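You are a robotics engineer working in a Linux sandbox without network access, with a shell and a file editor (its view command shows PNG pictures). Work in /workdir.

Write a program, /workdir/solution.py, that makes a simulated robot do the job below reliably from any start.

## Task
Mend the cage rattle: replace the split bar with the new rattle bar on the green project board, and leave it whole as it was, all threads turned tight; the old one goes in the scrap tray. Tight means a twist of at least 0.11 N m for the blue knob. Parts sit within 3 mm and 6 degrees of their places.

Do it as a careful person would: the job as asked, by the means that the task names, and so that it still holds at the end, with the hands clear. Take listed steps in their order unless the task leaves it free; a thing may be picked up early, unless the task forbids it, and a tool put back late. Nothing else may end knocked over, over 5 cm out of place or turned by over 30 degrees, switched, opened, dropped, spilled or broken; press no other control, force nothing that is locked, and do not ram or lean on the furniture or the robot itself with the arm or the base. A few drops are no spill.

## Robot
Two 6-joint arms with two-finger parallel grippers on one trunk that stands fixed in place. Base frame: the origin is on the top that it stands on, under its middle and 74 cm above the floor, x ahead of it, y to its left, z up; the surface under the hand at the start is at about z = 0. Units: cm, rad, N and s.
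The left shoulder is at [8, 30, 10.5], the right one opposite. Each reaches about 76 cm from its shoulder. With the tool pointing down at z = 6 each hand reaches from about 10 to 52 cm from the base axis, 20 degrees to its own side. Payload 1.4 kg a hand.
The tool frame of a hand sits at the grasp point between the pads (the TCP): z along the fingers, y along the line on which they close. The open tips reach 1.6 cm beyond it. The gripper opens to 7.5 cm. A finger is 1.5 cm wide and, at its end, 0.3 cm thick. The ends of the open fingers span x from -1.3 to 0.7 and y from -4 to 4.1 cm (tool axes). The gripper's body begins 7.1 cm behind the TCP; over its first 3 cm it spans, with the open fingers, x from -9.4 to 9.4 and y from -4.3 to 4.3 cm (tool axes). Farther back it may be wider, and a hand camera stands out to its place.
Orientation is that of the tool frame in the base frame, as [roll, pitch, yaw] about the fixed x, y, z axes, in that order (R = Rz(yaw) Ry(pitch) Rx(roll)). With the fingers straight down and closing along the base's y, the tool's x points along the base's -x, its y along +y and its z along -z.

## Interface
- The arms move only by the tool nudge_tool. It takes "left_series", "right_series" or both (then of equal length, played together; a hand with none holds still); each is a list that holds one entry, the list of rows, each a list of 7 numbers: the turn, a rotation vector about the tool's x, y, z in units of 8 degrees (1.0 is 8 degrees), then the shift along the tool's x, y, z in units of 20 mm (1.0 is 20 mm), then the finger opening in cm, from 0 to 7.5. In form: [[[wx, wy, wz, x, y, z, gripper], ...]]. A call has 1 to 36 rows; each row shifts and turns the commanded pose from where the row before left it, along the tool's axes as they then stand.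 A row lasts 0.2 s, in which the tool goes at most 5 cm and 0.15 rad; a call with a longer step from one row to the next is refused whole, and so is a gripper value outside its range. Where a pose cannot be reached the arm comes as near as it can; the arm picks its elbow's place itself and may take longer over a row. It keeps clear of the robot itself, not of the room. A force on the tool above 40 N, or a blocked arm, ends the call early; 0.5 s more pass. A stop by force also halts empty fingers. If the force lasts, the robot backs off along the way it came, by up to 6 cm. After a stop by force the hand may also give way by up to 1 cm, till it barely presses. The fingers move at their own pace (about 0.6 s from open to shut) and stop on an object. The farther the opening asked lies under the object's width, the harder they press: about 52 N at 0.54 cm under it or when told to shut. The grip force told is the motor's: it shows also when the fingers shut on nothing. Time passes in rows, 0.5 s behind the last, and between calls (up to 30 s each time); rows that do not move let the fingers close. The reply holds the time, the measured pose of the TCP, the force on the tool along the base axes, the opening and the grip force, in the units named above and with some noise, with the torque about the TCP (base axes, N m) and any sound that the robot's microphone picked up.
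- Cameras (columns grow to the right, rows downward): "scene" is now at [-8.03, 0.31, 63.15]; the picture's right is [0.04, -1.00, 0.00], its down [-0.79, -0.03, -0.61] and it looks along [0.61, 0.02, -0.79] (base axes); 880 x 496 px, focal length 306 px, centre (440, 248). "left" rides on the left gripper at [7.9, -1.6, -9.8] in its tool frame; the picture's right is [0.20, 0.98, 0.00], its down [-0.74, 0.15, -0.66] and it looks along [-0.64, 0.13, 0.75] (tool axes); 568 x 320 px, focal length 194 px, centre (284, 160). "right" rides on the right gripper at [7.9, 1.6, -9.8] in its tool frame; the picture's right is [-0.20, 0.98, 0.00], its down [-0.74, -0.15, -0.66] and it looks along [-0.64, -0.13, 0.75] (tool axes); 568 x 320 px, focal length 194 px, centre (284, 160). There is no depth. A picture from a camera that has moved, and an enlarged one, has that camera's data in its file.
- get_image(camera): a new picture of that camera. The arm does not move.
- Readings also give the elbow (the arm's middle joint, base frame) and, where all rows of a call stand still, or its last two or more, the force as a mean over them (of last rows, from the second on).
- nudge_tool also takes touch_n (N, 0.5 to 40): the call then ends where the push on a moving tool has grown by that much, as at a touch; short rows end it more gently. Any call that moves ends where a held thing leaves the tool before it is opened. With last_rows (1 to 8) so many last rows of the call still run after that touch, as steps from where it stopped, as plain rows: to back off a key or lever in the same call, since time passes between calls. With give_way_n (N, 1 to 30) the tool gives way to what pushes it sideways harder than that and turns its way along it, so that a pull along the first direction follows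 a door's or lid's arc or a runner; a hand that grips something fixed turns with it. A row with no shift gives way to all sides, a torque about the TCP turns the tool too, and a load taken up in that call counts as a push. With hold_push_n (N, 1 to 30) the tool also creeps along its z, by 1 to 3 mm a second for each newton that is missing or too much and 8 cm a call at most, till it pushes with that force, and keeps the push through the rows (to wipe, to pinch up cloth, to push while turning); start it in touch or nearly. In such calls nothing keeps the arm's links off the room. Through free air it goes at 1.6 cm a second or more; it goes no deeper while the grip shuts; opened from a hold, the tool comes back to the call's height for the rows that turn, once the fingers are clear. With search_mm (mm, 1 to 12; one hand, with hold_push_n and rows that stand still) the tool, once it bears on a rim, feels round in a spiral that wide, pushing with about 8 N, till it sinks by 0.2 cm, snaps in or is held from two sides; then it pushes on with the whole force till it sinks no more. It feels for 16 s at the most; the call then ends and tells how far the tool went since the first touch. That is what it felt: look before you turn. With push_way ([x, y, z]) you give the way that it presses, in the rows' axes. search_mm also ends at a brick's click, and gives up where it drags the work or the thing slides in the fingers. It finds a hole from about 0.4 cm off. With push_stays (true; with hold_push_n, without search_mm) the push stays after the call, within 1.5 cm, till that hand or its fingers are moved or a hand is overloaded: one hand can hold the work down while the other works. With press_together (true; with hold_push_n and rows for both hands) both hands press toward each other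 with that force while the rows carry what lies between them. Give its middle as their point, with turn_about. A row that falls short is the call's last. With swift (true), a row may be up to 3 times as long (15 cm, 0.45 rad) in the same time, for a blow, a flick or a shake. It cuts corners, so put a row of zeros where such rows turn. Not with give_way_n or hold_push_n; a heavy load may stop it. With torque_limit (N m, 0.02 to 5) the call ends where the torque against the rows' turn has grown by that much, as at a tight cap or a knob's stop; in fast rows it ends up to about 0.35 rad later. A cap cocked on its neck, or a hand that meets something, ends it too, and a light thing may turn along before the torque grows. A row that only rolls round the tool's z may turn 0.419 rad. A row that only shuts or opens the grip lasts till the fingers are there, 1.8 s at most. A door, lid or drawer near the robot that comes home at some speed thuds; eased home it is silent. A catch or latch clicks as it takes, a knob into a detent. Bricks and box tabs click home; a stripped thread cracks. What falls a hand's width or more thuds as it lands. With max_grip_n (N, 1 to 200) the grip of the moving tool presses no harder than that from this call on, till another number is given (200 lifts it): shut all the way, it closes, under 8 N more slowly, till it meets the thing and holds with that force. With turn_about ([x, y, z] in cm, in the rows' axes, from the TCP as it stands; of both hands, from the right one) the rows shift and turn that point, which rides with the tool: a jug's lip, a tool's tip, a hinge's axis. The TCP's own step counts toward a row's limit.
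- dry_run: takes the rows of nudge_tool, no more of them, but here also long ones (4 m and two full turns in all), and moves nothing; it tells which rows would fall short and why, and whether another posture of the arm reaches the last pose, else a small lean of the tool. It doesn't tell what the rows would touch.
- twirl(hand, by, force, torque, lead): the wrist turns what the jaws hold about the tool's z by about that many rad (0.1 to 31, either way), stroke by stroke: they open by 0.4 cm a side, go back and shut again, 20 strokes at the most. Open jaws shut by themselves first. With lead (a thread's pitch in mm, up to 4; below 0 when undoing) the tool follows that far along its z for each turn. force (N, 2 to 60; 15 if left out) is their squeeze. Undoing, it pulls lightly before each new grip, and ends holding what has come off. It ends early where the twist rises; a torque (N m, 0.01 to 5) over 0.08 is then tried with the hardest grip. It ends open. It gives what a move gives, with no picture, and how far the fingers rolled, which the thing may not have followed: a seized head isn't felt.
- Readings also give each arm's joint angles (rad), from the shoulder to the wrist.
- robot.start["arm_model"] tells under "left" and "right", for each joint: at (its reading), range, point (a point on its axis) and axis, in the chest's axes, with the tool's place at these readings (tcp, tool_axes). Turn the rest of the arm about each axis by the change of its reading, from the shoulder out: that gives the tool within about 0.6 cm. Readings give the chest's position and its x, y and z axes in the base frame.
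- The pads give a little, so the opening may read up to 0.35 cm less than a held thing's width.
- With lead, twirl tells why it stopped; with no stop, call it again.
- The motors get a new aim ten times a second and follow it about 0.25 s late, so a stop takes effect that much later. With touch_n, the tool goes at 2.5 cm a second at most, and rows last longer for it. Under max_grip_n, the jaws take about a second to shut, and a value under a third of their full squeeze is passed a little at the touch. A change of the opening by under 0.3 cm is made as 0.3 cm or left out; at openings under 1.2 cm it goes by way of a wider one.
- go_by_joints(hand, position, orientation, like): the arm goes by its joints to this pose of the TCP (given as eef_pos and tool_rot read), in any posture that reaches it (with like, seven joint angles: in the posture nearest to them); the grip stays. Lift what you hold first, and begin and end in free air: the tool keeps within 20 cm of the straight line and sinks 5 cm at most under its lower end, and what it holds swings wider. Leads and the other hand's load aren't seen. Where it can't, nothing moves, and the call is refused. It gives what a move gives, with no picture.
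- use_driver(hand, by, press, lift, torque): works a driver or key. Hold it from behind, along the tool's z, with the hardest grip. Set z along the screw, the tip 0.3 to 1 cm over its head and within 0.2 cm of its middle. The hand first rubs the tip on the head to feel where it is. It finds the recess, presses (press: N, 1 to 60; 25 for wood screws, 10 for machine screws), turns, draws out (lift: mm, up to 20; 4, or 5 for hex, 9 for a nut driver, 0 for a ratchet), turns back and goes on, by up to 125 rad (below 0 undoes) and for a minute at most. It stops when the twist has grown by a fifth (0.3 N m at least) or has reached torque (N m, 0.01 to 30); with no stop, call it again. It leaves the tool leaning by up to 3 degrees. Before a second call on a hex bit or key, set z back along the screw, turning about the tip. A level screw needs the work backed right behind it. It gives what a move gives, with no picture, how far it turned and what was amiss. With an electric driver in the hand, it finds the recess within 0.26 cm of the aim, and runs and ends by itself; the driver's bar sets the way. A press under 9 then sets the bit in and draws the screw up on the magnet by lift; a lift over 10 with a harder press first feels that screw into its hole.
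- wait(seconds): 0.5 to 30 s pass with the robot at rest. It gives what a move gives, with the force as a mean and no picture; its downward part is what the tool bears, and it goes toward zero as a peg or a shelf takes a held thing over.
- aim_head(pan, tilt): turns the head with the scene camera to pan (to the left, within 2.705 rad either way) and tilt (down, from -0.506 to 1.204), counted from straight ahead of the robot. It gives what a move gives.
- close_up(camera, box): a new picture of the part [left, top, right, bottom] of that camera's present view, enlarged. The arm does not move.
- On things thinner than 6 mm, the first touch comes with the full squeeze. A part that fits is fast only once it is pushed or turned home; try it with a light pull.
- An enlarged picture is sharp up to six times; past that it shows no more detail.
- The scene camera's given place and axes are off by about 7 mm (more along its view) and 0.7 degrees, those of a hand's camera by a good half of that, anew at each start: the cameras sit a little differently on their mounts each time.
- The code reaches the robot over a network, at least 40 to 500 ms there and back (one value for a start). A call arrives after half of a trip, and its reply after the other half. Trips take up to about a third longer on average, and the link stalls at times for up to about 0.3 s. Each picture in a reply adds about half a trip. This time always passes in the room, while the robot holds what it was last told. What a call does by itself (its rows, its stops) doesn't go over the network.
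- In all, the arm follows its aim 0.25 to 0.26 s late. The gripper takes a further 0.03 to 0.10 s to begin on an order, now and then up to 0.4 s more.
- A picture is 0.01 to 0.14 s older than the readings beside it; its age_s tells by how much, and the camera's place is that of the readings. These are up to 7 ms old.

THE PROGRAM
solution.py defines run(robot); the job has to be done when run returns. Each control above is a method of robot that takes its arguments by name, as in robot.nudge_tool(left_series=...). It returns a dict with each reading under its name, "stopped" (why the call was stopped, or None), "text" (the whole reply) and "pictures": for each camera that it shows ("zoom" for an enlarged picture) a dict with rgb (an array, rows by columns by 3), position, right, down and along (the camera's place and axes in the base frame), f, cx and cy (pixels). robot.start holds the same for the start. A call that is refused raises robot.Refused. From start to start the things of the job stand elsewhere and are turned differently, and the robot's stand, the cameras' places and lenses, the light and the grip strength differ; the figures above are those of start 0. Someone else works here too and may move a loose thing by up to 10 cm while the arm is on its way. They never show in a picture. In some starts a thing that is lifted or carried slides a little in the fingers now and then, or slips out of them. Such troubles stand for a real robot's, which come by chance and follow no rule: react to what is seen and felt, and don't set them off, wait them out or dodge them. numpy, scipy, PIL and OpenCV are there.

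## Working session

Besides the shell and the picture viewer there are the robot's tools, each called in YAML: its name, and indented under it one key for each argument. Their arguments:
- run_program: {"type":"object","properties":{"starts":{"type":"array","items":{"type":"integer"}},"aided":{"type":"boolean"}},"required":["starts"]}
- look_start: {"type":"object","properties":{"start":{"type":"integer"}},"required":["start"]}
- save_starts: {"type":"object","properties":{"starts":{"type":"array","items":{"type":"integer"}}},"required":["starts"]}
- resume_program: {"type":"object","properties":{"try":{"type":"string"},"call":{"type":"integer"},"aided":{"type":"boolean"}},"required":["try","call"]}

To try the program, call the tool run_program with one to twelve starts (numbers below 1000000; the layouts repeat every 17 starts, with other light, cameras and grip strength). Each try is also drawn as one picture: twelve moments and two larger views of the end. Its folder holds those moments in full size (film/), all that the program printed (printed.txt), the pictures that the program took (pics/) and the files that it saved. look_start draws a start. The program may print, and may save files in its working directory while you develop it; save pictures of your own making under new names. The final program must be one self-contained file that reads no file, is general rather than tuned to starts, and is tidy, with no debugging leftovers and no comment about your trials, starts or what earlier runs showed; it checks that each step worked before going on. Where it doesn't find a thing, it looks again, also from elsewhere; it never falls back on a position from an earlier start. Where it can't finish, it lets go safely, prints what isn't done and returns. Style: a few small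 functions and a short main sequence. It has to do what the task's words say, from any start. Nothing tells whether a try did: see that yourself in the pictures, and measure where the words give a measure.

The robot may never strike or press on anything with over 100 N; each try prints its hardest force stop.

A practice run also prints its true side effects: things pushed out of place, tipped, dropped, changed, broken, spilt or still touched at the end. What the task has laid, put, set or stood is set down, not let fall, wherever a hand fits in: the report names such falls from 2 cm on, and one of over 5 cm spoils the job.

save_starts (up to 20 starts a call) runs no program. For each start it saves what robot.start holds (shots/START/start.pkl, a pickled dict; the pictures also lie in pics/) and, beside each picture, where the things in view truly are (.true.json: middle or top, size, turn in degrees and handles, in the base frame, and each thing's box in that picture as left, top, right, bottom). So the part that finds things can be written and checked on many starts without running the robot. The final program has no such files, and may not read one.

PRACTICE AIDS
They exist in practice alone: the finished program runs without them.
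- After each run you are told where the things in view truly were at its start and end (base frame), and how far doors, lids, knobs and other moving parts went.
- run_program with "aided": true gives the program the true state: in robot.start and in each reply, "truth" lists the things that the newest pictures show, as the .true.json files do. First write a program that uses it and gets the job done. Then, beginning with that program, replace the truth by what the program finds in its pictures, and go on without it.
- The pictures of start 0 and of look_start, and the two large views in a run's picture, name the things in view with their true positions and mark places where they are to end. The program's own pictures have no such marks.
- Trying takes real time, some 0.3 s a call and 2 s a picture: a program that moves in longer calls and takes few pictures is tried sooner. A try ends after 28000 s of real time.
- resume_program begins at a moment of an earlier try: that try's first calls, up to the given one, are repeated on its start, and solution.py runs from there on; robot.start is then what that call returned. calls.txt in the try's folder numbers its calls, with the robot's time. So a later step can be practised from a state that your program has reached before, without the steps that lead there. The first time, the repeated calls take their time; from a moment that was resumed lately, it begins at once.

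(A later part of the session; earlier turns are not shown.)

```bash
cd /workdir; cat dev/job.py
```

```text
# ---------------------------------------------------------------- handling

# How a thing is held: where on it the pads close, how far beyond the TCP, the opening, its width and the squeeze.
Grasp = collections.namedtuple("Grasp", "height depth opening width squeeze")
KNOB_GRASP, TOP_GRASP = Grasp(1.05, 0.95, 4.4, 2.65, 40), Grasp(2.2, 1.1, 4.6, 3.0, 30)
BAR_GRASP, LYING_BAR_GRASP = Grasp(6.3, 0.6, 2.4, 0.95, 25), Grasp(6.3, 1.45, 2.4, 0.95, 25)
IN_HAND, AT_KNOWN_HEIGHT = (0.3, 0.3, 0.3, 0.06, 0.06, 0.06), (0.3, 0.3, 0, 0.06, 0.06, 0.06)
HOLD_FORCE = -22 * UP
ENOUGH_TWIST, AMPLE_TWIST = 0.15, 0.2


def grasp_of(thing):
    return {"knob": KNOB_GRASP, "top": TOP_GRASP}.get(thing.name, LYING_BAR_GRASP if thing.tilt > 1 else BAR_GRASP)


def grasp_poses(thing, yaw, lean, lower=0.0):
    """The hand over a thing and round it, that much lower on it than usual."""
    grasp = grasp_of(thing)
    tcp, axes = pinching(thing.point((grasp.height - lower) * UP), grasp.depth, yaw, lean)
    return [(tcp + 3.5 * UP, axes), (tcp, axes)]


def shut_on(arm, thing):
    grasp = grasp_of(thing)
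    arm.fingers(0, max_grip_n=grasp.squeeze)
    if abs(arm.width - grasp.width) > 0.4:
        arm.fingers(grasp.opening)
        raise Trouble(f"the {arm.hand} hand did not get hold of the {thing.name}")


def take(bench, arm, key, plan):
    """Shuts the hand on a thing, in the pose that plan picks, and draws it up."""
    arm.opening = grasp_of(bench.thing(key)).opening
    tcp, axes = bench.approach(arm, key, plan)[-1]
    thing, depth = bench.thing(key), grasp_of(bench.thing(key)).depth
    pinch = (tcp + depth * axes[:, 2] - thing.place) @ thing.axes[:, 2] * UP
    for above in (1.3, 0.0):
        arm.go([(bench.thing(key).point(pinch) - depth * axes[:, 2] + above * UP, axes)], step=1.0)
        bench.refresh(key, bench.look(arm), (0.3, 0.3, 0, 0, 0, 0))
        arm.nudge(arm.tcp + depth * arm.axes[:, 2], bench.thing(key).point(pinch) + above * UP, 0.1 + 0.1 * above)
    shut_on(arm, bench.thing(key))
    arm.hold(bench.forget(key))
    draw_up(bench, arm)


def draw_up(bench, arm):
    """Lifts the load straight up till it is clear of its hole or of the post."""
    load, bar = arm.load, "bar" in arm.load.name
    on_post = not bar and flat(load.place - bench.foot.place) < 1.5
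    rise = bench.foot.place[2] + POST_END + 0.7 - load.place[2] if on_post else 2.2 if bar else 1.0
    if rise > 0 and not arm.slide(load.place + rise * UP, stride=0.5):
        raise Trouble(f"the {load.name} does not come off")


def pick_up(bench, arm, key, leans, best_yaw=None):
    """Takes a thing from above, after standing it up if it has fallen over. The first of the leans is preferred."""
    def plan():
        thing = bench.thing(key)
        if thing.tilt > 0.1:
            raise Trouble(f"the {key} has fallen over")
        facing = arm.facing(thing.place)
        options = [(0.1 * abs(yaw - facing) + 0.3 * abs(lean - leans[0]) + (0.4 * abs(wrap(yaw - best_yaw)) if best_yaw else 0),
                    grasp_poses(thing, yaw, lean)) for yaw in facing + np.arange(-1.65, 1.66, 0.15) for lean in leans]
        return bench.choose(arm, options, grasp_of(thing).opening, key)

    take(bench, arm, key, plan)


def pick_up_fallen(bench, key):
    """Takes a thing that has fallen over, the fingers leaning toward its lower end if they can; gives the arm that holds it."""
    def plan():
        thing, options = bench.thing(key), {}
        ways = [thing] + [thing.posed(thing.point(BAR_LENGTH * UP), thing.axes @ turn([np.pi, 0, 0]))] * ("bar" in key)
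        for way, lower in itertools.product(ways, (0, 0.9, 1.8) if "bar" in key else (0,)):
            yaws = bearing(way.axes[:, 2]) + np.array([0, np.pi]) if 0.1 < way.tilt < 2.6 else np.arange(0, 6.28, 0.3)
            for yaw, lean in itertools.product(yaws, (0.65, 0.5, 0.3, 0.1, -0.1)):
                poses = grasp_poses(way, yaw, lean, lower)
                askew = np.arccos(-poses[0][1][:, 2] @ way.axes[:, 2])
                options[id(poses)] = way, (0.8 * askew + 0.1 * lower + 0.05 * abs(wrap(yaw - arm.facing(way.place))), poses)
        poses = bench.choose(arm, [option for _, option in options.values()], grasp_of(thing).opening, key)
        bench.note(key, options[id(poses)][0])
        return poses

    if key == "top" and bench.thing(key).tilt > 2:
        raise Trouble("the top lies upside down and is too wide for the fingers")
    for arm in sorted((bench.left, bench.right), key=lambda arm: flat(bench.thing(key).place - arm.base)):
        try:
            plan()
        except Trouble:
            continue
        take(bench, arm, key, plan)
        return arm
    raise Trouble(f"neither hand can get at the fallen {key}")


def check_load(bench, arm, views, freedom=IN_HAND):
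    """Measures how the thing sits in the hand; it may have slid or swung between the pads."""
    before, pads = arm.load, arm.tcp + arm.axes[:, 2]
    if arm.width < 0.5:
        raise Trouble(f"the {before.name} has slipped out of the {arm.hand} hand")
    views = [view for view in views if abs(before.axes[:, 2] @ unit(before.middle - view.eye)) < 0.92]
    if not views:
        return False
    thing, share = fit(before, views, freedom, bench.others())
    for angle, sag in itertools.product((0, -0.15, 0.15, -0.3, 0.3), (0, 0.6)) if share < 0.55 else ():
        swing = turn(angle * arm.axes[:, 1])
        other, better = fit(before.posed(pads + swing @ (before.place - pads) - sag * UP, swing @ before.axes),
                            views, IN_HAND, bench.others())
        thing, share = (other, better) if better > share + 0.12 else (thing, share)
    LOG('  load', thing.name, thing.place, 'd', thing.place - before.place, 'axis', np.degrees(thing.axes[:2, 2]), 'share %.2f' % share)
    if share > 0.3:
        arm.hold(thing)
    return share > 0.3


def righted(arm):
    """Tool axes that have the load upright, or as nearly so as leaves it lower than the gripper."""
    load = arm.load
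    spin = load.tilt * unit(np.cross(load.axes[:, 2] - (load.tilt > 2.6) * arm.axes[:, 2], UP) + 1e-9)
    turned = (turn(share * spin) @ arm.axes for share in np.arange(1, 0, -0.02))
    skin = hand_points(0)[hand_points(0)[:, 2] < -3]
    return next((axes for axes in turned if (skin @ axes[2]).min() > (arm.grip.corners @ axes[2]).min() + 0.8), arm.axes)


def let_go(arm, rise):
    thing, arm.grip = arm.load, None
    arm.fingers(grasp_of(thing).opening)
    arm.go([(arm.tcp + rise * UP, arm.axes)], step=1.0)


def on_floor(arm, spot, axes):
    """Where the TCP is when the load, with the tool turned so, rests on that spot."""
    corners = arm.grip.corners @ axes.T
    return spot - corners[corners[:, 2] < corners[:, 2].min() + 0.05].mean(0) * UP - at(corners.mean(0), 0)


def park(bench, arm, distance):
    """Stands the load on a free spot of the board, about that far from the rattle, near the hand that needs it next."""
    name, cylinders, options, upright = arm.load.name, bench.obstacles(arm), [], righted(arm)
    user = bench.right if name == "split bar" else bench.left
    radius, yaw = (3.7 if name == "top" else 1.5), yaw_of(upright)
    for spot in patch(bench.board.centre, BOARD_HALF[1], 2.0):
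        room, reach = clearance(np.array([spot + UP]), cylinders) - radius, flat(spot - user.base)
        if bench.board.holds(spot, radius + 0.7) and reach > 23 and room > 1:
            awkward = 0.05 * abs(flat(spot - bench.foot.place) - distance) + 0.04 * reach + 0.8 * max(0, 3 - room)
            for swing in np.arange(-2, 2.01, 0.5):
                axes = turn((arm.facing(spot) + swing - yaw) * UP) @ upright
                cost = awkward + 0.05 * abs(swing) + 0.3 * (axes @ arm.grip.axes[:, 2]) @ heading(user.facing(spot))
                options.append((cost, [(on_floor(arm, spot, axes) + z * UP, axes) for z in (1.5, 0, 4)]))
    bench.travel(arm, *bench.choose(arm, options, grasp_of(arm.load).opening + 1.5)[0])
    check_load(bench, arm, bench.look(arm))
    axes = righted(arm)
    tcp = on_floor(arm, at(arm.load.middle, BOARD_Z), axes)
    arm.go([(tcp + 0.5 * UP, axes)], step=1.0)
    arm.slide(tcp + axes @ arm.grip.place - 0.15 * UP, stride=0.2, force=6)
    load = arm.load
    T(bench.robot, 'parked')
    bench.note(name, load.posed(at(load.place, BOARD_Z), turn(load.yaw * UP)))
    let_go(arm, 4.0)
    if load.tilt > 0.4 or not bench.refresh(name, bench.look(arm), least=0.6):
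        bench.examine(name)


# ---------------------------------------------------------------- holding the foot down

def fingertip_radius(bench):
    return flat(bench.right.tcp + 1.6 * bench.right.axes[:, 2] - bench.foot.place)


def holds_foot(bench):
    return bench.right.reading("contact_force")[2] > 10 and fingertip_radius(bench) < 3.2


def hold_foot(bench):
    """The right hand's shut fingers bear on the foot, between two bars."""
    def plan():
        options = []
        for socket in SOCKETS:
            inward = bearing(bench.foot.axes @ socket)
            for slant, aside, roll in itertools.product((0, -0.3, 0.3), (0, -0.2, 0.2), (1, -1)):
                tip = bench.foot.place + turn(inward * UP) @ [-2.5, aside, FOOT_TOP + 0.8]
                axes = pointing_down(inward + slant, 0.85) @ turn(roll * np.pi / 2 * UP)
                cost = 0.3 * abs(wrap(inward + slant - 1.25)) + 0.3 * abs(slant)
                options.append((cost + 0.05 * (axes[2, 1] < 0), [(tip - back * axes[:, 2], axes) for back in (7, 4, 1.6)]))
        return bench.choose(arm, options, 0.0)

    arm = bench.right
    if holds_foot(bench):
        return
    bench.rest(bench.left)
    arm.fingers(0, max_grip_n=40)
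    _, near, there = bench.approach(arm, "rattle", plan)
    arm.go([near])
    bench.look(arm)
    arm.go([there], step=1.0)
    arm.nudge(arm.tcp, there[0], 0.12)
    arm.go([(there[0] - 0.9 * UP, there[1])], step=0.3)
    arm.press(HOLD_FORCE, 1.6)
    bench.refresh("rattle", bench.look(arm))
    LOG('HOLD', fingertip_radius(bench), arm.reading("contact_force"))
    if not holds_foot(bench):
        raise Trouble("the right hand finds no hold on the foot")


def release_foot(bench):
    arm = bench.right
    if arm.opening == 0 and arm.grip is None and fingertip_radius(bench) < 8:
        arm.go([(arm.tcp + 1.4 * UP, arm.axes), (arm.tcp + 1.4 * UP - 7 * arm.axes[:, 2], arm.axes)], step=1.0)


# ---------------------------------------------------------------- turning the knob

def knob_arc(bench):
    """The widest stroke round the knob that the left hand can make, as poses counterclockwise from the knob's place."""
    place = bench.foot.point(KNOB_SEAT * UP)
    options = [(-half + 0.7 * lean + 0.1 * abs(middle),
                [pinching(place + KNOB_GRASP.height * UP, KNOB_GRASP.depth, bench.left.facing(place) + middle + yaw, lean)
                 for yaw in np.linspace(-half, half, 5)])
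               for half in (1.05, 0.9, 0.7, 0.5) for lean in (0.3, 0.4, 0.5, 0.6) for middle in (0, -0.3, 0.3)]
    return [(tcp - place, axes) for tcp, axes in bench.choose(bench.left, options, KNOB_GRASP.opening, "knob")]


def sweep_of(arc):
    return wrap(yaw_of(arc[-1][1]) - yaw_of(arc[0][1]))


def round_knob(bench, arc):
    return [(bench.thing("knob").place + offset, axes) for offset, axes in arc]


def reach_knob(bench, sense):
    """Brings the open left hand round the knob; gives the arc of a stroke, counterclockwise if sense is 1."""
    def plan():
        arc[:] = knob_arc(bench)[::sense]
        tcp, axes = round_knob(bench, arc)[0]
        return [(tcp + 3.5 * UP, axes), (tcp, axes)]

    arc, bench.left.opening = [], KNOB_GRASP.opening
    bench.left.go(bench.approach(bench.left, "knob", plan)[1:], step=1.0)
    bench.look(bench.left)
    return arc


def watch_knob(bench):
    """How high the knob stands over its seat."""
    for _ in range(2):
        views = bench.look(bench.left, bench.right)
        if bench.refresh("rattle", views) and bench.refresh("knob", views, (0, 0, 0.3, 0, 0, 0), 0.5):
            LOG('RISE', round(fingertip_radius(bench), 2), round(bench.mounted["knob"].place[2] - KNOB_SEAT, 3))
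            T(bench.robot, 'stroke', KN)
            if not holds_foot(bench):
                raise Trouble("the right hand has lost its hold on the foot")
            return bench.mounted["knob"].place[2] - KNOB_SEAT
    raise Trouble("the knob is not on the rattle")


def grip_knob(bench, arc):
    bench.left.nudge(bench.left.tcp, round_knob(bench, arc)[0][0], 0.2, tries=2)
    shut_on(bench.left, KNOB)
    bench.left.hold(bench.thing("knob"))


def twist(arm, angle, bear=0.0, **options):
    """Turns the load about its upright axis, aiming bear cm too low; tells why the turn stopped early, if it did."""
    centre, turns = arm.load.place, [turn(share * angle * UP) for share in (0, 0.25, 0.5, 0.75, 1)]
    return arm.follow([(centre + rotation @ (arm.tcp - centre) - bear * UP, rotation @ arm.axes) for rotation in turns],
                      rest=1, **options)


def snug(arm, twists):
    """Bears on the knob and turns it on in short steps; gives by how much the twist (N m) exceeds that of free running."""
    arm.go([(arm.tcp - 0.45 * UP, arm.axes)])
    centre, tcp, axes = arm.load.place, arm.tcp, arm.axes
    for step in range(1, 9):
        rotation = turn(-0.1 * step * UP)
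        arm.go([(centre + rotation @ (tcp - centre), rotation @ axes)], rest=3)
        twists.append(arm.reading("moment")[2])
        excess = np.mean(twists[-2:]) - np.clip(np.median(twists), 0.04, 0.1)
        LOG('SNUG', arm.reading("moment")[2], round(excess, 2))
        if excess > AMPLE_TWIST and step > 1:
            break
    return excess


def stroke_back(bench, arc):
    arm = bench.left
    arm.grip = None
    arm.fingers(KNOB_GRASP.opening)
    arm.go([pose for pose in round_knob(bench, arc)[::-1]
            if np.trace(pose[1].T @ arc[0][1]) > np.trace(arm.axes.T @ arc[0][1]) + 0.02 or pose[1] is arc[0][1]])


def knob_is_free(bench):
    """Pulls lightly on the gripped knob and looks whether a gap opens between it and the top."""
    arm, start = bench.left, bench.left.load.place
    arm.slide(start + 0.5 * UP, stride=0.25, force=5)
    views = bench.look(arm, bench.right)
    knob, _ = fit(arm.load, views, (0.4, 0.4, 0.4, 0.06, 0.06, 0), [bench.rattle("knob")])
    top, _ = fit(bench.thing("top"), views, (0.4, 0.4, 0.3, 0.06, 0.06, 0), [bench.rattle("knob", "top"), knob])
    gap = (knob.place - top.place) @ top.axes[:, 2] - (KNOB_SEAT - TOP_SEAT)
    LOG('GAP', round(gap, 2), knob.place, top.place, np.degrees(top.axes[:2, 2]), arm.load.place)
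    if gap > 0.8:
        bench.mounted.pop("knob", None)
        arm.hold(knob)
        return True
    arm.slide(at(arm.load.place, start[2]), force=8)
    return False


def unscrew(bench):
    """Turns the knob off the post; the left hand is left holding it."""
    arc = reach_knob(bench, 1)
    for _ in range(int(70 / sweep_of(arc))):
        rise = watch_knob(bench)
        grip_knob(bench, arc)
< truncated lines 318-320 >
...se > 0.48 and knob_is_free(bench):
            return draw_up(bench, bench.left)
        stroke_back(bench, arc)
    raise Trouble("the knob does not come loose")


def screw_down(bench, arc):
    """Runs the knob down in long strokes, then tightens it in short steps till the twist is ample or drags the foot along."""
    arm, twists, close, rise = bench.left, [0.07] * 4, False, watch_knob(bench)
    for _ in range(int(80 / -sweep_of(arc))):
        yaw, excess = bench.foot.yaw, 0.0
        grip_knob(bench, arc)
        if close or rise < 0.06:
            excess = snug(arm, twists)
        elif twist(arm, sweep_of(arc), bear=0.3, torque_limit=0.25 if rise < 0.12 else 0.6):
            close = rise < 0.12
            bench.right.press(HOLD_FORCE, 1.6)
        stroke_back(bench, arc)
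        rise = watch_knob(bench)
        if rise < 0.12 and excess > (ENOUGH_TWIST if wrap(yaw - bench.foot.yaw) > 0.08 else AMPLE_TWIST):
            return arm.go([(arm.tcp + 3.5 * UP, arm.axes)], step=1.0)
    raise Trouble("the knob does not get tight")


# ---------------------------------------------------------------- the split bar

def blemishes(bench, view):
    """For each bar of the rattle: how many spots of it are cracked or browner than most, and how many are seen."""
    insets = np.array([0.15, 0.27, 0.38, 0.5]) * view.scale(bench.foot.place)
    spots = [np.vstack([view.pixels(points) - inset * normals for inset in insets])
             for key in range(len(SOCKETS)) for _, points, normals in bench.thing(key).outline(view, bench.others(key))]
    red, green, blue = np.moveaxis(cv2.GaussianBlur(view.rgb.astype(np.float32), (0, 0), 0.8), -1, 0)
    hue = (red - green) / np.maximum(red - blue, 1)
    odd = np.float32((hue < np.nanmedian(sample(hue, np.vstack(spots))) - 0.05) & (red > green))
    return np.array([[np.nansum(sample(odd, pixels)), len(pixels)] for pixels in spots])


def spot_split_bar(bench):
    """The socket of the one bar that is not plain orange all along."""
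    counts, middle = np.zeros((len(SOCKETS), 2)), 4 * UP
    for swing in (0.0, 0.6, -0.6, 0.3):
        bench.watch(bench.right, bench.foot.place, [bench.right.facing(bench.foot.place) + 0.9 + swing])
        for view in bench.look(bench.right):
            view = bench.right.close_up(view, bench.foot.place + middle, 13 * view.scale(bench.foot.place))
            if bench.refresh("rattle", [view], least=0.5):
                counts += blemishes(bench, view)
                break
        else:
            bench.find("rattle")
            counts = blemishes(bench, bench.scene(bench.foot.place + middle, 17))
        shares = counts[:, 0] / np.maximum(counts[:, 1], 100)
        LOG('DULL', 100 * shares, counts[:, 1])
        if shares.max() > 2 * np.sort(shares)[-2] + 0.15:
            return int(np.argmax(shares))
    raise Trouble("the split bar cannot be told from the others")


def outward(bench):
    return unit(at(bench.foot.axes @ SOCKETS[bench.gap], 0))


def scrapped(bench):
    bar = bench.thing("split bar")
    return bar.tilt > 1.4 and bench.in_tray(bar.point([UP, (BAR_LENGTH - 1) * UP])).all()


def lay_in_tray(bench, arm):
    """Rests the upright bar's lower end in the tray and lets it swing down between the loosened fingers."""
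    def plan():
        tray, options = bench.thing("tray").place, []
        for swing, lean in itertools.product(np.arange(-1.2, 1.3, 0.3), (0.1, 0.25, 0.4, 0.55)):
            yaw = arm.facing(tray) + swing
            axes, end = pointing_down(yaw, lean), tray - 4 * heading(yaw) + (TRAY_FLOOR + 0.25) * UP
            slope = np.arccos((axes @ arm.grip.axes)[2, 2])
            arc = [(end + (BAR_GRASP.height - 0.1) * (np.sin(angle) * heading(yaw) + np.cos(angle) * UP)
                    - BAR_GRASP.depth * axes[:, 2], axes) for angle in np.linspace(slope, 1.39, 6)[1:]]
            first = end - axes @ arm.grip.place
            options.append((lean + 0.1 * abs(swing), [(first + 3 * UP, axes), (first, axes)] + arc))
        return bench.choose(arm, options, BAR_GRASP.opening, "tray")

    _, first, *arc = bench.approach(arm, "tray", plan)
    arm.go([(first[0] + 0.6 * UP, first[1])], step=1.0)
    arm.slide(arm.load.place + first[0] - arm.tcp, force=5)
    arm.fingers(0, max_grip_n=5)
    arm.go(arc, step=0.6)
    T(bench.robot, 'laid', ('split bar', 'scrap tray'))


# ---------------------------------------------------------------- putting parts on the rattle

def placing_options(bench, arm, seat, yaws, hover):
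    """Poses that have the load upright on a seat of the rattle, at these turns against the foot."""
    options = []
    for yaw in yaws:
        axes = bench.foot.axes @ turn(yaw * UP) @ arm.grip.axes.T
        tcp = bench.foot.point(seat) - axes @ arm.grip.place
        swing = wrap(yaw_of(axes) - arm.facing(tcp))
        options += [(0.1 * abs(swing), [(tcp + hover * UP, axes), (tcp, axes)])] * int(abs(swing) < 1.9)
    return options


def sight_load(bench, arm, freedom=IN_HAND):
    """Measures the rattle and the load with both hands' cameras."""
    views = bench.look(arm, bench.right)
    if not bench.refresh("rattle", views):
        raise Trouble("the rattle is not where it was")
    if not check_load(bench, arm, views, freedom):
        raise Trouble(f"the {arm.grip.name} is not to be seen in the hand")


def aim_load(bench, arm, seat, height, yaw=None, lean=0.03):
    """Brings the load down to stand that high over a seat, at this turn against the foot, upright within lean."""
    sight_load(bench, arm)
    for _ in range(3):
        axes = turn((bench.foot.yaw + yaw) * UP) @ arm.grip.axes.T if yaw is not None else righted(arm) if arm.load.tilt > lean / 2 else arm.axes
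        arm.go([(bench.foot.point(seat) + (height + 1.0) * UP - axes @ arm.grip.place, axes)], step=1.0)
        arm.slide(bench.foot.point(seat) + (height + 0.4) * UP, stride=0.25)
        sight_load(bench, arm)
        if arm.load.tilt < lean and (yaw is None or abs(wrap(arm.load.yaw - bench.foot.yaw - yaw)) < 0.03):
            break
    arm.slide(bench.foot.point(seat) + height * UP, stride=0.2)
    arm.nudge(arm.load.place, at(bench.foot.point(seat), arm.load.place[2]), 0.08, tries=5)


def goes_down(bench, arm, seat, height=0.0):
    """Lowers the load till it bears on something; True if it has then come down to that height over its seat."""
    arm.slide(bench.foot.point(seat) + (height - 0.15) * UP, stride=0.25, force=6)
    sight_load(bench, arm, AT_KNOWN_HEIGHT)
    LOG('HOME', arm.load.place - bench.foot.point(seat))
    T(bench.robot, 'home')
    if np.linalg.norm(arm.load.place - bench.foot.point(seat) - height * UP) < 0.4:
        return True
    arm.slide(at(arm.load.place, bench.foot.point(seat)[2] + 1.6))
    return False


def over_post(bench, arm, yaw):
    """Threads the top over the post's end."""
    seat, clear = TOP_SEAT * UP, POST_END - TOP_SEAT
    for _ in range(4):
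        aim_load(bench, arm, seat, clear + 0.2, yaw)
        if arm.slide(bench.foot.point(seat) + 2.3 * UP, force=6):
            return
        arm.slide(at(arm.load.place, bench.foot.point(seat)[2] + clear + 0.6))
    raise Trouble("the top does not go over the post")


def start_knob(bench):
    """Sets the knob on the post and turns it till its thread has caught; gives the arc of the strokes."""
    arm, seat, arc = bench.left, KNOB_SEAT * UP, knob_arc(bench)[::-1]
    pick_up(bench, arm, "knob", [np.arccos(-arc[0][1][2, 2])])
    for _ in range(4):
        bench.travel(arm, bench.foot.point(seat) + arc[0][0] + 2.0 * UP, arc[0][1])
        aim_load(bench, arm, seat, 0.95, lean=0.06)
        if goes_down(bench, arm, seat, 0.5):
            bench.mounted["knob"] = KNOB.posed(seat + 0.55 * UP)
            twist(arm, sweep_of(arc))
            if not knob_is_free(bench):
                stroke_back(bench, arc)
                return arc
            draw_up(bench, arm)
    raise Trouble("the knob does not catch its thread")


# ---------------------------------------------------------------- the steps of the job

def survey(bench):
    """find the things on the board"""
    for arm in (bench.left, bench.right):
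        for yaw in (0.6, 0.2, 1.0):
            side, arm.opening = np.sign(arm.base[1]), 7.5
            arm.go([(arm.base + [27, side, 15], pointing_down(yaw * side))])
            if arm.find_fingers():
                break
        else:
            raise Trouble(f"the {arm.hand} camera does not see its fingers")
    bench.find_board()
    bench.find("rattle", [bench.rattle()])
    bench.find("tray", TRAY_POSES)
    bench.note("block", BLOCK.posed(bench.find("new bar", [SPARE_BAR]).place))


def put_aside(bench, key, distance):
    if flat(bench.thing(key).place - bench.foot.place) < 7:
        pick_up(bench, bench.left, key, (0.3, 0.45, 0.6))
        park(bench, bench.left, distance)


def take_knob_off(bench):
    """take the knob off"""
    if "knob" in bench.mounted:
        hold_foot(bench)
        unscrew(bench)
        park(bench, bench.left, 22)
    put_aside(bench, "knob", 22)


def take_top_off(bench):
    """take the top off"""
    put_aside(bench, "top", 11)


def scrap_split_bar(bench):
    """lay the split bar in the scrap tray"""
    arm = bench.right
    bench.rest(bench.left)
    release_foot(bench)
    if bench.gap is None:
        bench.gap = spot_split_bar(bench)
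        bench.mounted["split bar"] = bench.mounted.pop(bench.gap).named("split bar")
    if scrapped(bench):
        return
    pick_up(bench, arm, "split bar", (0.75, 0.6, 0.45, 0.3, 0.15))
    if flat(arm.load.place - bench.foot.place) < 4:
        bench.travel(arm, arm.tcp + 3.5 * outward(bench), arm.axes, margin=0.5)
    check_load(bench, arm, bench.look(arm))
    lay_in_tray(bench, arm)
    bench.note("split bar", arm.load)
    let_go(arm, 7.0)
    bench.rest(arm)
    bench.find("split bar", resting(BAR, [np.pi / 2], 0.17))
    if not scrapped(bench):
        raise Trouble("the split bar is not in the tray")


def fit_new_bar(bench):
    """stand the new bar in the free socket"""
    arm, seat, across = bench.left, SOCKETS[bench.gap], bearing(outward(bench)) + np.pi / 2
    bench.watch(bench.right, bench.foot.point(seat), [across, across + np.pi])
    pick_up(bench, arm, "new bar", (0.3, 0.15, 0.4))
    arm.grip = BAR.named("new bar").posed(arm.grip.place, arm.grip.axes)
    tcp, axes = bench.choose(arm, placing_options(bench, arm, seat, np.arange(0, 6.28, 0.1), 2.3), BAR_GRASP.opening)[0]
    bench.travel(arm, tcp + 3.5 * outward(bench), axes)
    for _ in range(4):
        aim_load(bench, arm, seat, 1.2)
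        if goes_down(bench, arm, seat):
            bench.mounted[bench.gap] = SEATED_BAR.posed(seat)
            return let_go(arm, 3.5)
    raise Trouble("the new bar does not go into its socket")


def put_top_back(bench):
    """put the top back"""
    arm, seat = bench.left, TOP_SEAT * UP
    hold_foot(bench)
    pick_up(bench, arm, "top", (0.3, 0.45, 0.6), arm.facing(bench.foot.place) + bench.thing("top").yaw - bench.foot.yaw)
    options = [(cost + 0.5 * (k > 0), poses) for k in range(5)
               for cost, poses in placing_options(bench, arm, seat, [k * 2 * np.pi / 5], POST_END - TOP_SEAT + 0.8)]
    tcp, axes = bench.choose(arm, options, TOP_GRASP.opening)[0]
    yaw = bearing((axes @ arm.grip.axes)[:, 0]) - bench.foot.yaw
    bench.travel(arm, tcp, axes)
    over_post(bench, arm, yaw)
    for change in np.radians([0, 7, -7, 14, -14, 21, -21, 28, -28, 35]):
        aim_load(bench, arm, seat, 1.3, yaw + change)
        if goes_down(bench, arm, seat):
            bench.mounted["top"] = TOP.posed(seat)
            return let_go(arm, 3.5)
    raise Trouble("the top does not go down on the bars")


def put_knob_back(bench):
    """screw the knob on tight"""
    hold_foot(bench)
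    screw_down(bench, reach_knob(bench, -1) if "knob" in bench.mounted else start_knob(bench))


def finish(bench):
    """take the hands clear and see that the rattle stands whole"""
    bench.rest(bench.left)
    release_foot(bench)
    bench.rest(bench.right)
    bench.find("rattle")


STEPS = [survey, take_knob_off, take_top_off, scrap_split_bar, fit_new_bar, put_top_back, put_knob_back, finish]


# ---------------------------------------------------------------- mishaps

def clear_hands(bench):
    """Takes both hands off the work, with what they still carry."""
    for arm in (bench.left, bench.right):
        if arm.grip is None:
            continue
        if arm.grip.name in bench.mounted:
            let_go(arm, 0.5)
        elif arm.width < 0.5:
            bench.lost.append(arm.grip.name)
            let_go(arm, 0.5)
        elif flat(arm.load.place - bench.foot.place) < 4 and arm.load.place[2] < bench.foot.place[2] + POST_END:
            draw_up(bench, arm)
    bench.rest(bench.left)
    release_foot(bench)
    bench.rest(bench.right)


def put_down(bench):
    """Takes the hands clear, looks anew where everything is and sets down what they carry."""
    clear_hands(bench)
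    bench.overview()
    for key in ["rattle"] + [key for key in bench.loose if key != "block"]:
        bench.find(key)
    for arm in (bench.left, bench.right):
        if arm.grip is not None:
            park(bench, arm, 15)
            bench.rest(arm)


def recover(bench):
    """After a mishap: finds what was dropped and stands up what has fallen over; a knob on its head takes two turns."""
    put_down(bench)
    bench.lost += ["knob"] * ("knob" in bench.loose and "top" in bench.mounted)
    while bench.lost:
        bench.examine(bench.lost[0])
        bench.lost.pop(0)
    for key, _ in itertools.product(RESTING, range(3)):
        awkward = key in bench.loose and (bench.loose[key].tilt > 0.1 or key == bench.hemmed_in)
        if awkward and not (key == "split bar" and scrapped(bench)):
            arm, bench.hemmed_in = pick_up_fallen(bench, key), None
            park(bench, arm, 15)
            bench.rest(arm)


def run(robot):
    robot = Counting(robot)  # dbg
    bench, steps, mishaps, upset = Bench(robot), list(STEPS), 0, False
    bench, steps, upset = DEBUG(robot, bench, steps)  # dbg
    while steps and mishaps < 8:
        try:
            if upset and steps[0] is not survey:
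                recover(bench)
            upset = False
            steps[0](bench)
            steps.pop(0)
            DONE(bench, steps)  # dbg
        except (Trouble, robot.Refused) as trouble:
            print(f"While trying to {steps[0].__doc__}: {trouble}.")
            LOG('TROUBLE', steps[0].__name__, trouble); T(robot, 'trouble'); SAVE(robot, f'trouble{mishaps}', bench)
            mishaps, upset = mishaps + 1, True
    if steps:
        try:
            put_down(bench)
        except (Trouble, robot.Refused) as trouble:
            print(f"While letting go: {trouble}.")
        print("Not done: " + "; ".join(step.__doc__ for step in steps) + ".")
    else:
        print("The rattle is mended, its knob is tight and the split bar lies in the scrap tray.")
```

```bash
cd /workdir; cat dev/see.py dev/dbg.py; sed -n 312,325p dev/job.py
```

```text
# ---------------------------------------------------------------- finding things by their outlines

def tone(view, colour):
    """A picture that is brighter on this colour than on what lies around it, whatever the light."""
    if colour not in view.tones:
        red, green, blue = np.moveaxis(cv2.GaussianBlur(view.rgb.astype(np.float32), (0, 0), 0.8), -1, 0) + 6
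        warm = (red - green) / (red + green) + (red - blue) / (red + blue)
        view.tones.update(wood=np.minimum(warm, 0.6) * 1.2, orange=np.maximum(warm, 0.2) * 2.5,
                          blue=(2 * blue - red - green) / (blue + (red + green) / 2) * 1.2,
                          white=np.log(np.minimum(red, blue)) * 0.8)
    return view.tones[colour]


def sample(image, pixels):
    return map_coordinates(image, np.moveaxis(pixels[..., ::-1] - 0.5, -1, 0), order=1, cval=np.nan)


def lathe(profile, offset=(0, 0, 0)):
    """The corner points of a turned part, from its (radius, height) pairs."""
    return np.array([radius * heading(angle) + z * UP + offset
                     for radius, z in profile for angle in np.arange(40) * np.pi / 20])


class Thing:
    """A rigid thing made of convex parts, each a colour and corner points. Parts without colour only hide others."""

    def __init__(self, name, parts, place=(0, 0, 0), axes=np.eye(3)):
        self.name, self.parts = name, parts
        self.place, self.axes = np.array(place, float), axes

    def posed(self, place, axes=None):
        return Thing(self.name, self.parts, place, self.axes if axes is None else axes)

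    def named(self, name):
        return Thing(name, self.parts, self.place, self.axes)

    def point(self, local):
        return self.place + np.asarray(local, float) @ self.axes.T

    @property
    def corners(self):
        return self.point(np.vstack([corners for _, corners in self.parts]))

    @property
    def middle(self):
        return (self.corners.min(0) + self.corners.max(0)) / 2

    @property
    def cylinders(self):
        """Upright cylinders round the parts: x, y, radius, bottom and top."""
        parts = [self.point(corners) for _, corners in self.parts]
        return [[*part.mean(0)[:2], np.linalg.norm((part - part.mean(0))[:, :2], axis=1).max(),
                 part[:, 2].min(), part[:, 2].max()] for part in parts]

    @property
    def yaw(self):
        return bearing(self.axes[:, 0])

    @property
    def tilt(self):
        return float(np.arccos(np.clip(self.axes[2, 2], -1, 1)))

    def outline(self, view, others=(), spacing=0.2):
        """For each coloured part: points on its outline that nothing hides, with their normals in the picture."""
        hulls = []
        for thing in (self, *others):
            for colour, corners in thing.parts:
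                points = thing.point(corners)
                pixels = view.pixels(points)
                loop = cv2.convexHull(pixels.astype(np.float32), returnPoints=False)[:, 0]
                edges = np.roll(pixels[loop], -1, 0) - pixels[loop]
                hulls.append((colour, points[np.r_[loop, loop[0]]], pixels[loop], unit(edges[:, ::-1] * [1, -1]),
                              points[:, 2].min(), points[:, 2].max()))
        for own in hulls[:len(self.parts)]:
            colour, loop, _, normals, bottom, _ = own
            if colour is None:
                continue
            length = np.r_[0, np.cumsum(np.linalg.norm(np.diff(loop, axis=0), axis=1))]
            marks = np.arange(0.01, length[-1], spacing)
            points = np.array([np.interp(marks, length, loop[:, k]) for k in range(3)]).T
            pixels, free = view.pixels(points), np.ones(len(points), bool)
            for other in hulls:
                behind = other[5] < bottom + 1.2 and other[4] < bottom and other[0] != colour
                if other is not own and not behind:
                    outside = ((pixels[:, None] - other[2]) * other[3]).sum(-1).max(1)
                    free &= outside > 0.15 * view.scale(self.place)
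            yield colour, points[free], normals[np.searchsorted(length, marks) - 1][free]


def edges_near(view, thing, others, reach):
    """Where the picture shows the thing's outline within reach (cm): points, normals, pixels and strengths."""
    found, scale = [np.zeros((0, 8))], view.scale(thing.place)
    stride = max(0.5, 0.02 * scale)
    steps = np.arange(-round(reach * scale / stride) - 3, round(reach * scale / stride) + 4) * stride
    for colour, points, normals in thing.outline(view, others):
        pixels = view.pixels(points)
        line = pixels[:, None] + steps[:, None] * normals[:, None]
        profile = sample(tone(view, colour), line)
        inside = np.isfinite(profile).all(1)
        fall = gaussian_filter1d(-profile[inside], 2.0, axis=1, order=1, mode="nearest") * 8
        best = np.argmax(fall * np.exp(-0.5 * (steps / steps[-1]) ** 2), axis=1)
        colours = np.dstack([sample(view.rgb[..., k].astype(np.float32), line[inside]) for k in range(3)])
        slope = np.gradient(colours, axis=1) * (np.abs(np.arange(len(steps)) - best[:, None]) <= 4)[..., None]
        weights = np.maximum(np.einsum("nsk,nk->ns", slope, slope.sum(1)), 0.1) ** 2
        seen = pixels[inside] + (weights @ steps / weights.sum(1))[:, None] * normals[inside]
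        strength = np.clip(fall[np.arange(len(best)), best] * 2.5 - 0.25, 0, 1)
        found.append(np.c_[points[inside], normals[inside], seen, strength])
    return np.split(np.vstack(found), [3, 5, 7], axis=1)


def fit(thing, views, freedom, others=(), reach=0.6):
    """The thing moved so that its outline fits the views, and the share of the outline that is seen there.

    freedom tells how far it may be expected to be off: along x, y, z (cm) and about these axes (rad).
    """
    start, change, freedom = thing, np.zeros(6), np.array(freedom, float)

    def moved(x):
        return start.posed(start.place + x[:3] * freedom[:3], turn(x[3:] * freedom[3:]) @ start.axes)

    def misses(x):
        now = moved(x)
        return np.concatenate([((view.pixels(now.point(local)) - seen) * normals).sum(1) / view.scale(start.place)
                               for view, local, normals, seen in matches])

    for width in np.geomspace(reach, 0.15, 5):
        edges = [edges_near(view, thing, others, width) for view in views]
        matches = [(view, (points - thing.place) @ thing.axes, normals, seen)
                   for view, (points, normals, seen, _) in zip(views, edges)]
        strength = np.concatenate([edge[3][:, 0] for edge in edges])
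        for _ in range(3):
            miss = misses(change)
            weight = strength / (1 + (miss / (0.3 * width)) ** 2) / 0.15 ** 2
            slope = np.array([misses(change + 0.001 * step) - miss for step in np.eye(6)]) * 1000
            change = change - np.linalg.solve(slope * weight @ slope.T + np.eye(6), slope * weight @ miss + change)
        thing = moved(change)
    share = np.sum((np.abs(misses(change)) < 0.1) * strength) / max(len(strength), 20)
    return thing, float(share)


def search(poses, views, places, others=()):
    """Each pose of a thing at the one of the places where the views, the others left out, show its outline best; the best first."""
    masks, found = [np.zeros(view.rgb.shape[:2], np.float32) for view in views], []
    for (view, mask), other in itertools.product(zip(views, masks), others):
        for _, corners in other.parts:
            cv2.fillConvexPoly(mask, cv2.convexHull(np.int32(view.pixels(other.point(corners)))), np.nan)
    for pose in poses:
        middle, scores = places.mean(0), []
        for view, mask in zip(views, masks):
            for colour, points, normals in pose.posed(pose.place + middle).outline(view, spacing=0.6):
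                image = tone(view, colour) + mask
                pixels, gap = view.pixels(points - middle + places[:, None]), 0.22 * view.scale(middle) * normals
                scores.append(np.clip(np.nan_to_num(sample(image, pixels - gap) - sample(image, pixels + gap)), -0.6, 0.6))
        score = np.hstack(scores).mean(1)
        found.append((score.max(), pose.posed(pose.place + places[np.argmax(score)])))
    return [thing for _, thing in sorted(found, key=lambda pair: -pair[0])]


def resting(thing, tilts=(0,), step=7):
    """The ways a thing may rest with its middle over the origin: at these tilts, turned in steps (rad)."""
    poses = [thing.posed((0, 0, 0), turn(yaw * UP) @ turn([0, tilt, 0]))
             for tilt in tilts for yaw in np.arange(0, 6.28 if np.sin(tilt) > 0.1 else 0.01, step)]
    return [pose.posed(-at(pose.middle, pose.corners[:, 2].min())) for pose in poses]


def bore_seen(knob, view):
    """Above zero if the view shows the knob's dark bore where this pose has it, below zero if it ought to and does not."""
    rings = [view.pixels(knob.point(lathe([(radius, 0)]))) for radius in (0.15, 0.7)]
    if knob.axes[:, 2] @ unit(knob.place - view.eye) < 0.3 or not np.mean(sample(tone(view, "blue"), rings[1])) > 0.6:
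        return 0.0
    inner, outer = (np.median(sample(view.rgb[..., 2].astype(np.float32), ring)) for ring in rings)
    return 0.8 - inner / outer


def patch(centre, half, step=0.25):
    """Places on a level grid round centre."""
    xs, ys = (np.arange(-h, h + 0.01, step) for h in np.broadcast_to(half, 2))
    return centre + np.array([[x, y, 0.0] for x in xs for y in ys])


FOOT_TOP, TOP_SEAT, KNOB_SEAT, POST_END, BAR_LENGTH = 1.4, 6.5, 9.2, 9.9, 7.2
TRAY_FLOOR, TRAY_HALF = 0.4, np.array([5.3, 4.8])
SOCKETS = np.array([2.7 * heading(k * 2 * np.pi / 5) + 0.4 * UP for k in range(5)])
DISC = lathe([(3.62, 0), (3.7, 0.08), (3.7, 1.32), (3.62, 1.4)])
BAR = Thing("bar", [("orange", lathe([(0.42, 0), (0.5, 0.08), (0.5, 7.12), (0.42, BAR_LENGTH)]))])
SEATED_BAR, SPARE_BAR = (Thing("new bar", [("orange", lathe([(0.5, sunk), (0.5, 7.12), (0.42, BAR_LENGTH)]))])
                         for sunk in (1.0, 1.6))
FOOT = Thing("rattle", [("wood", DISC), (None, lathe([(1.1, FOOT_TOP), (1.1, 4.4)])),
                        (None, lathe([(0.3, 4.4), (0.3, POST_END)]))])
TOP = Thing("top", [("wood", DISC), (None, lathe([(1.6, 1.4), (1.6, 2.7)]))])
KNOB = Thing("knob", [("blue", lathe([(1.28, 0), (1.43, 0.6), (1.4, 1.5), (1.15, 1.95), (0.55, 2.17)]))])
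BLOCK = Thing("block", [(None, lathe([(2.1, 0), (2.1, 1.6)]))])
TRAY = Thing("tray", [("white", np.vstack([lathe([(0.45, 0), (0.7, 2.2)], [*(TRAY_HALF * [x, y]), 0])
                                            for x in (-1, 1) for y in (-1, 1)]))])

np.set_printoptions(precision=2, suppress=True, linewidth=250)
def LOG(*a):
    with open('log.txt','a') as f: print(*a,file=f)
def TRACE(s,options):
    r=s.reply
    extra=[l[:400] for l in r['text'].split('\n') if not l.startswith(('left_','right_','chest','head','t:')) and 'joints allow' not in l]
    A=s.axes
    LOG(s.hand[0],'t',r.get('t'),'p',s.tcp,'yaw %.0f'%np.degrees(bearing(A[:,1])-np.pi/2),'z',A[:2,2],'F',s.reading('contact_force'),'M',s.reading('moment'),'w',s.width,s.reading('finger_force'),{k:v for k,v in options.items() if k!='push_way'} or '',r['stopped'] or '',extra or '','oF',r[('right' if s.hand=='left' else 'left')+'_contact_force'])
def TRUTH(robot,tag=''):
    r=robot.get_image(camera='scene')
    out={}
    for t in r.get('truth',[]):
        if t['name'] in('pink t-shirt','rattle scrap','green project board'): continue
        out.setdefault(t['name'],[]).append(t)
    LOG('TRUTH',tag,'; '.join(f"{t['name'].replace('rattle ','')} {t['centre']} y{t['yaw']:.0f} t{t['tilt']}" for v in out.values() for t in v))
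    return out
import pickle, base64, io
RESUME=None
class Counting:
    def __init__(s,robot,n=0):
        s._r=robot;s.n=n;s.start=robot.start;s.Refused=robot.Refused
    def __getattr__(s,k):
        f=getattr(s._r,k)
        def g(**kw):
            s.n+=1
            return f(**kw)
        return g
def SAVE(robot,name,state):
    class P(pickle.Pickler):
        def persistent_id(s,o):
            if o is robot: return 'robot'
            if isinstance(o,type) and globals().get(o.__name__) is o: return 'cls:'+o.__name__
            if isinstance(o,np.ndarray) and o.ndim==3 and o.dtype==np.uint8: return ('img',o.shape)
            if o is FOOT: return 'cls:FOOT'
            if isinstance(o,dict) and 'pictures' in o: o['pictures']={}
    with open(f'ck_{name}.pkl','wb') as f: P(f).dump((robot.n,state))
    LOG('CHECKPOINT',name,robot.n)
def LOAD(robot):
    class U(pickle.Unpickler):
        def persistent_load(s,k): return robot if k=='robot' else (np.zeros(k[1],np.uint8) if k[0]=='img' else k[1]) if isinstance(k,tuple) else globals()[k[4:]]
    robot.n,state=U(io.BytesIO(base64.b64decode(RESUME))).load()
    return state
def T(robot,tag='',names=None):
    r=robot.get_image(camera='scene')
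    ts=[t for t in r.get('truth',[]) if names is None and t['name'] not in('pink t-shirt','rattle scrap','green project board') or names and t['name'] in names]
    b=[t for t in r.get('truth',[]) if t['name']=='green project board']
    off=BENCH[0].board.centre-at(b[0]['centre'],0.8) if b and BENCH else 0
    LOG('TRUTH',tag,'; '.join(f"{t['name'].replace('rattle ','')} {np.array(t['centre'])+off} y{t['yaw']:.0f} t{t['tilt']}" for t in ts))
    return {t['name']:t for t in ts}
BENCH=[]
KN = ('blue knob', 'rattle top', 'rattle foot')
PATCH=None; DROPS=[]; STOP=None; UPSET=False; DUMPS=[]
def DUMP(key,views,others,spot,bench):
    DUMPS.append(1)
    t=T(bench.robot,'examined',('blue knob','split bar','rattle bar','rattle top') if 0 else None)
    with open(f'dump{len(DUMPS)}.pkl','wb') as f: pickle.dump(dict(key=key,views=[(v.rgb,v.f,v.middle,v.eye,v.axes) for v in views],others=[(o.name,o.parts,o.place,o.axes) for o in others],spot=spot,truth=t,board=(bench.board.centre,bench.board.axes)),f)
def DEBUG(robot,bench,steps):
    global STEPS
    if RESUME:
        bench=LOAD(robot); steps=steps[getattr(bench,'done',0):]
        bench.left.other,bench.right.other=bench.right,bench.left
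        bench.lost=list(bench.lost); bench.hemmed_in=getattr(bench,'hemmed_in',None)
        bench.left.reply.update(robot.start)
    if PATCH: PATCH(bench)
    if STOP: steps=steps[:STOP]
    BENCH.append(bench)
    plain=Bench.travel
    def travel(self,arm,tcp,axes,margin=1.1):
        if not(DROPS and arm.grip is not None and arm.grip.name==DROPS[0][0]): return plain(self,arm,tcp,axes,margin)
        name,where,lean,yaw,speed=DROPS.pop(0)
        A=turn(yaw*UP)@arm.axes@turn([0,-lean,0])
        plain(self,arm,self.foot.place+np.array(where,float)-A@arm.grip.place,A)
        v=A.T@np.array(speed,float)*0.1
        arm.play([[0,0,0,*v,0]]*2+[[0,0,0,*v,5]]*3+[[0]*6+[5]]*3)
        arm.play([[0,0,0,*(A.T@UP),5]]*2); arm.fingers(0); arm.aimed=arm.angles
        raise Trouble('debug drop')
    Bench.travel=travel
    return bench,steps,UPSET
def DONE(bench,steps):
    bench.done=getattr(bench,'done',0)+1; name=STEPS[bench.done-1].__name__
    T(bench.robot,name); SAVE(bench.robot,name,bench)
def unscrew(bench):
    """Turns the knob off the post; the left hand is left holding it."""
    arc = reach_knob(bench, 1)
    for _ in range(int(70 / sweep_of(arc))):
        rise = watch_knob(bench)
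        grip_knob(bench, arc)
        if twist(bench.left, sweep_of(arc), bear=0.3 * (rise < 0.45)):
            break
        if rise > 0.48 and knob_is_free(bench):
            return draw_up(bench, bench.left)
        stroke_back(bench, arc)
    raise Trouble("the knob does not come loose")
```

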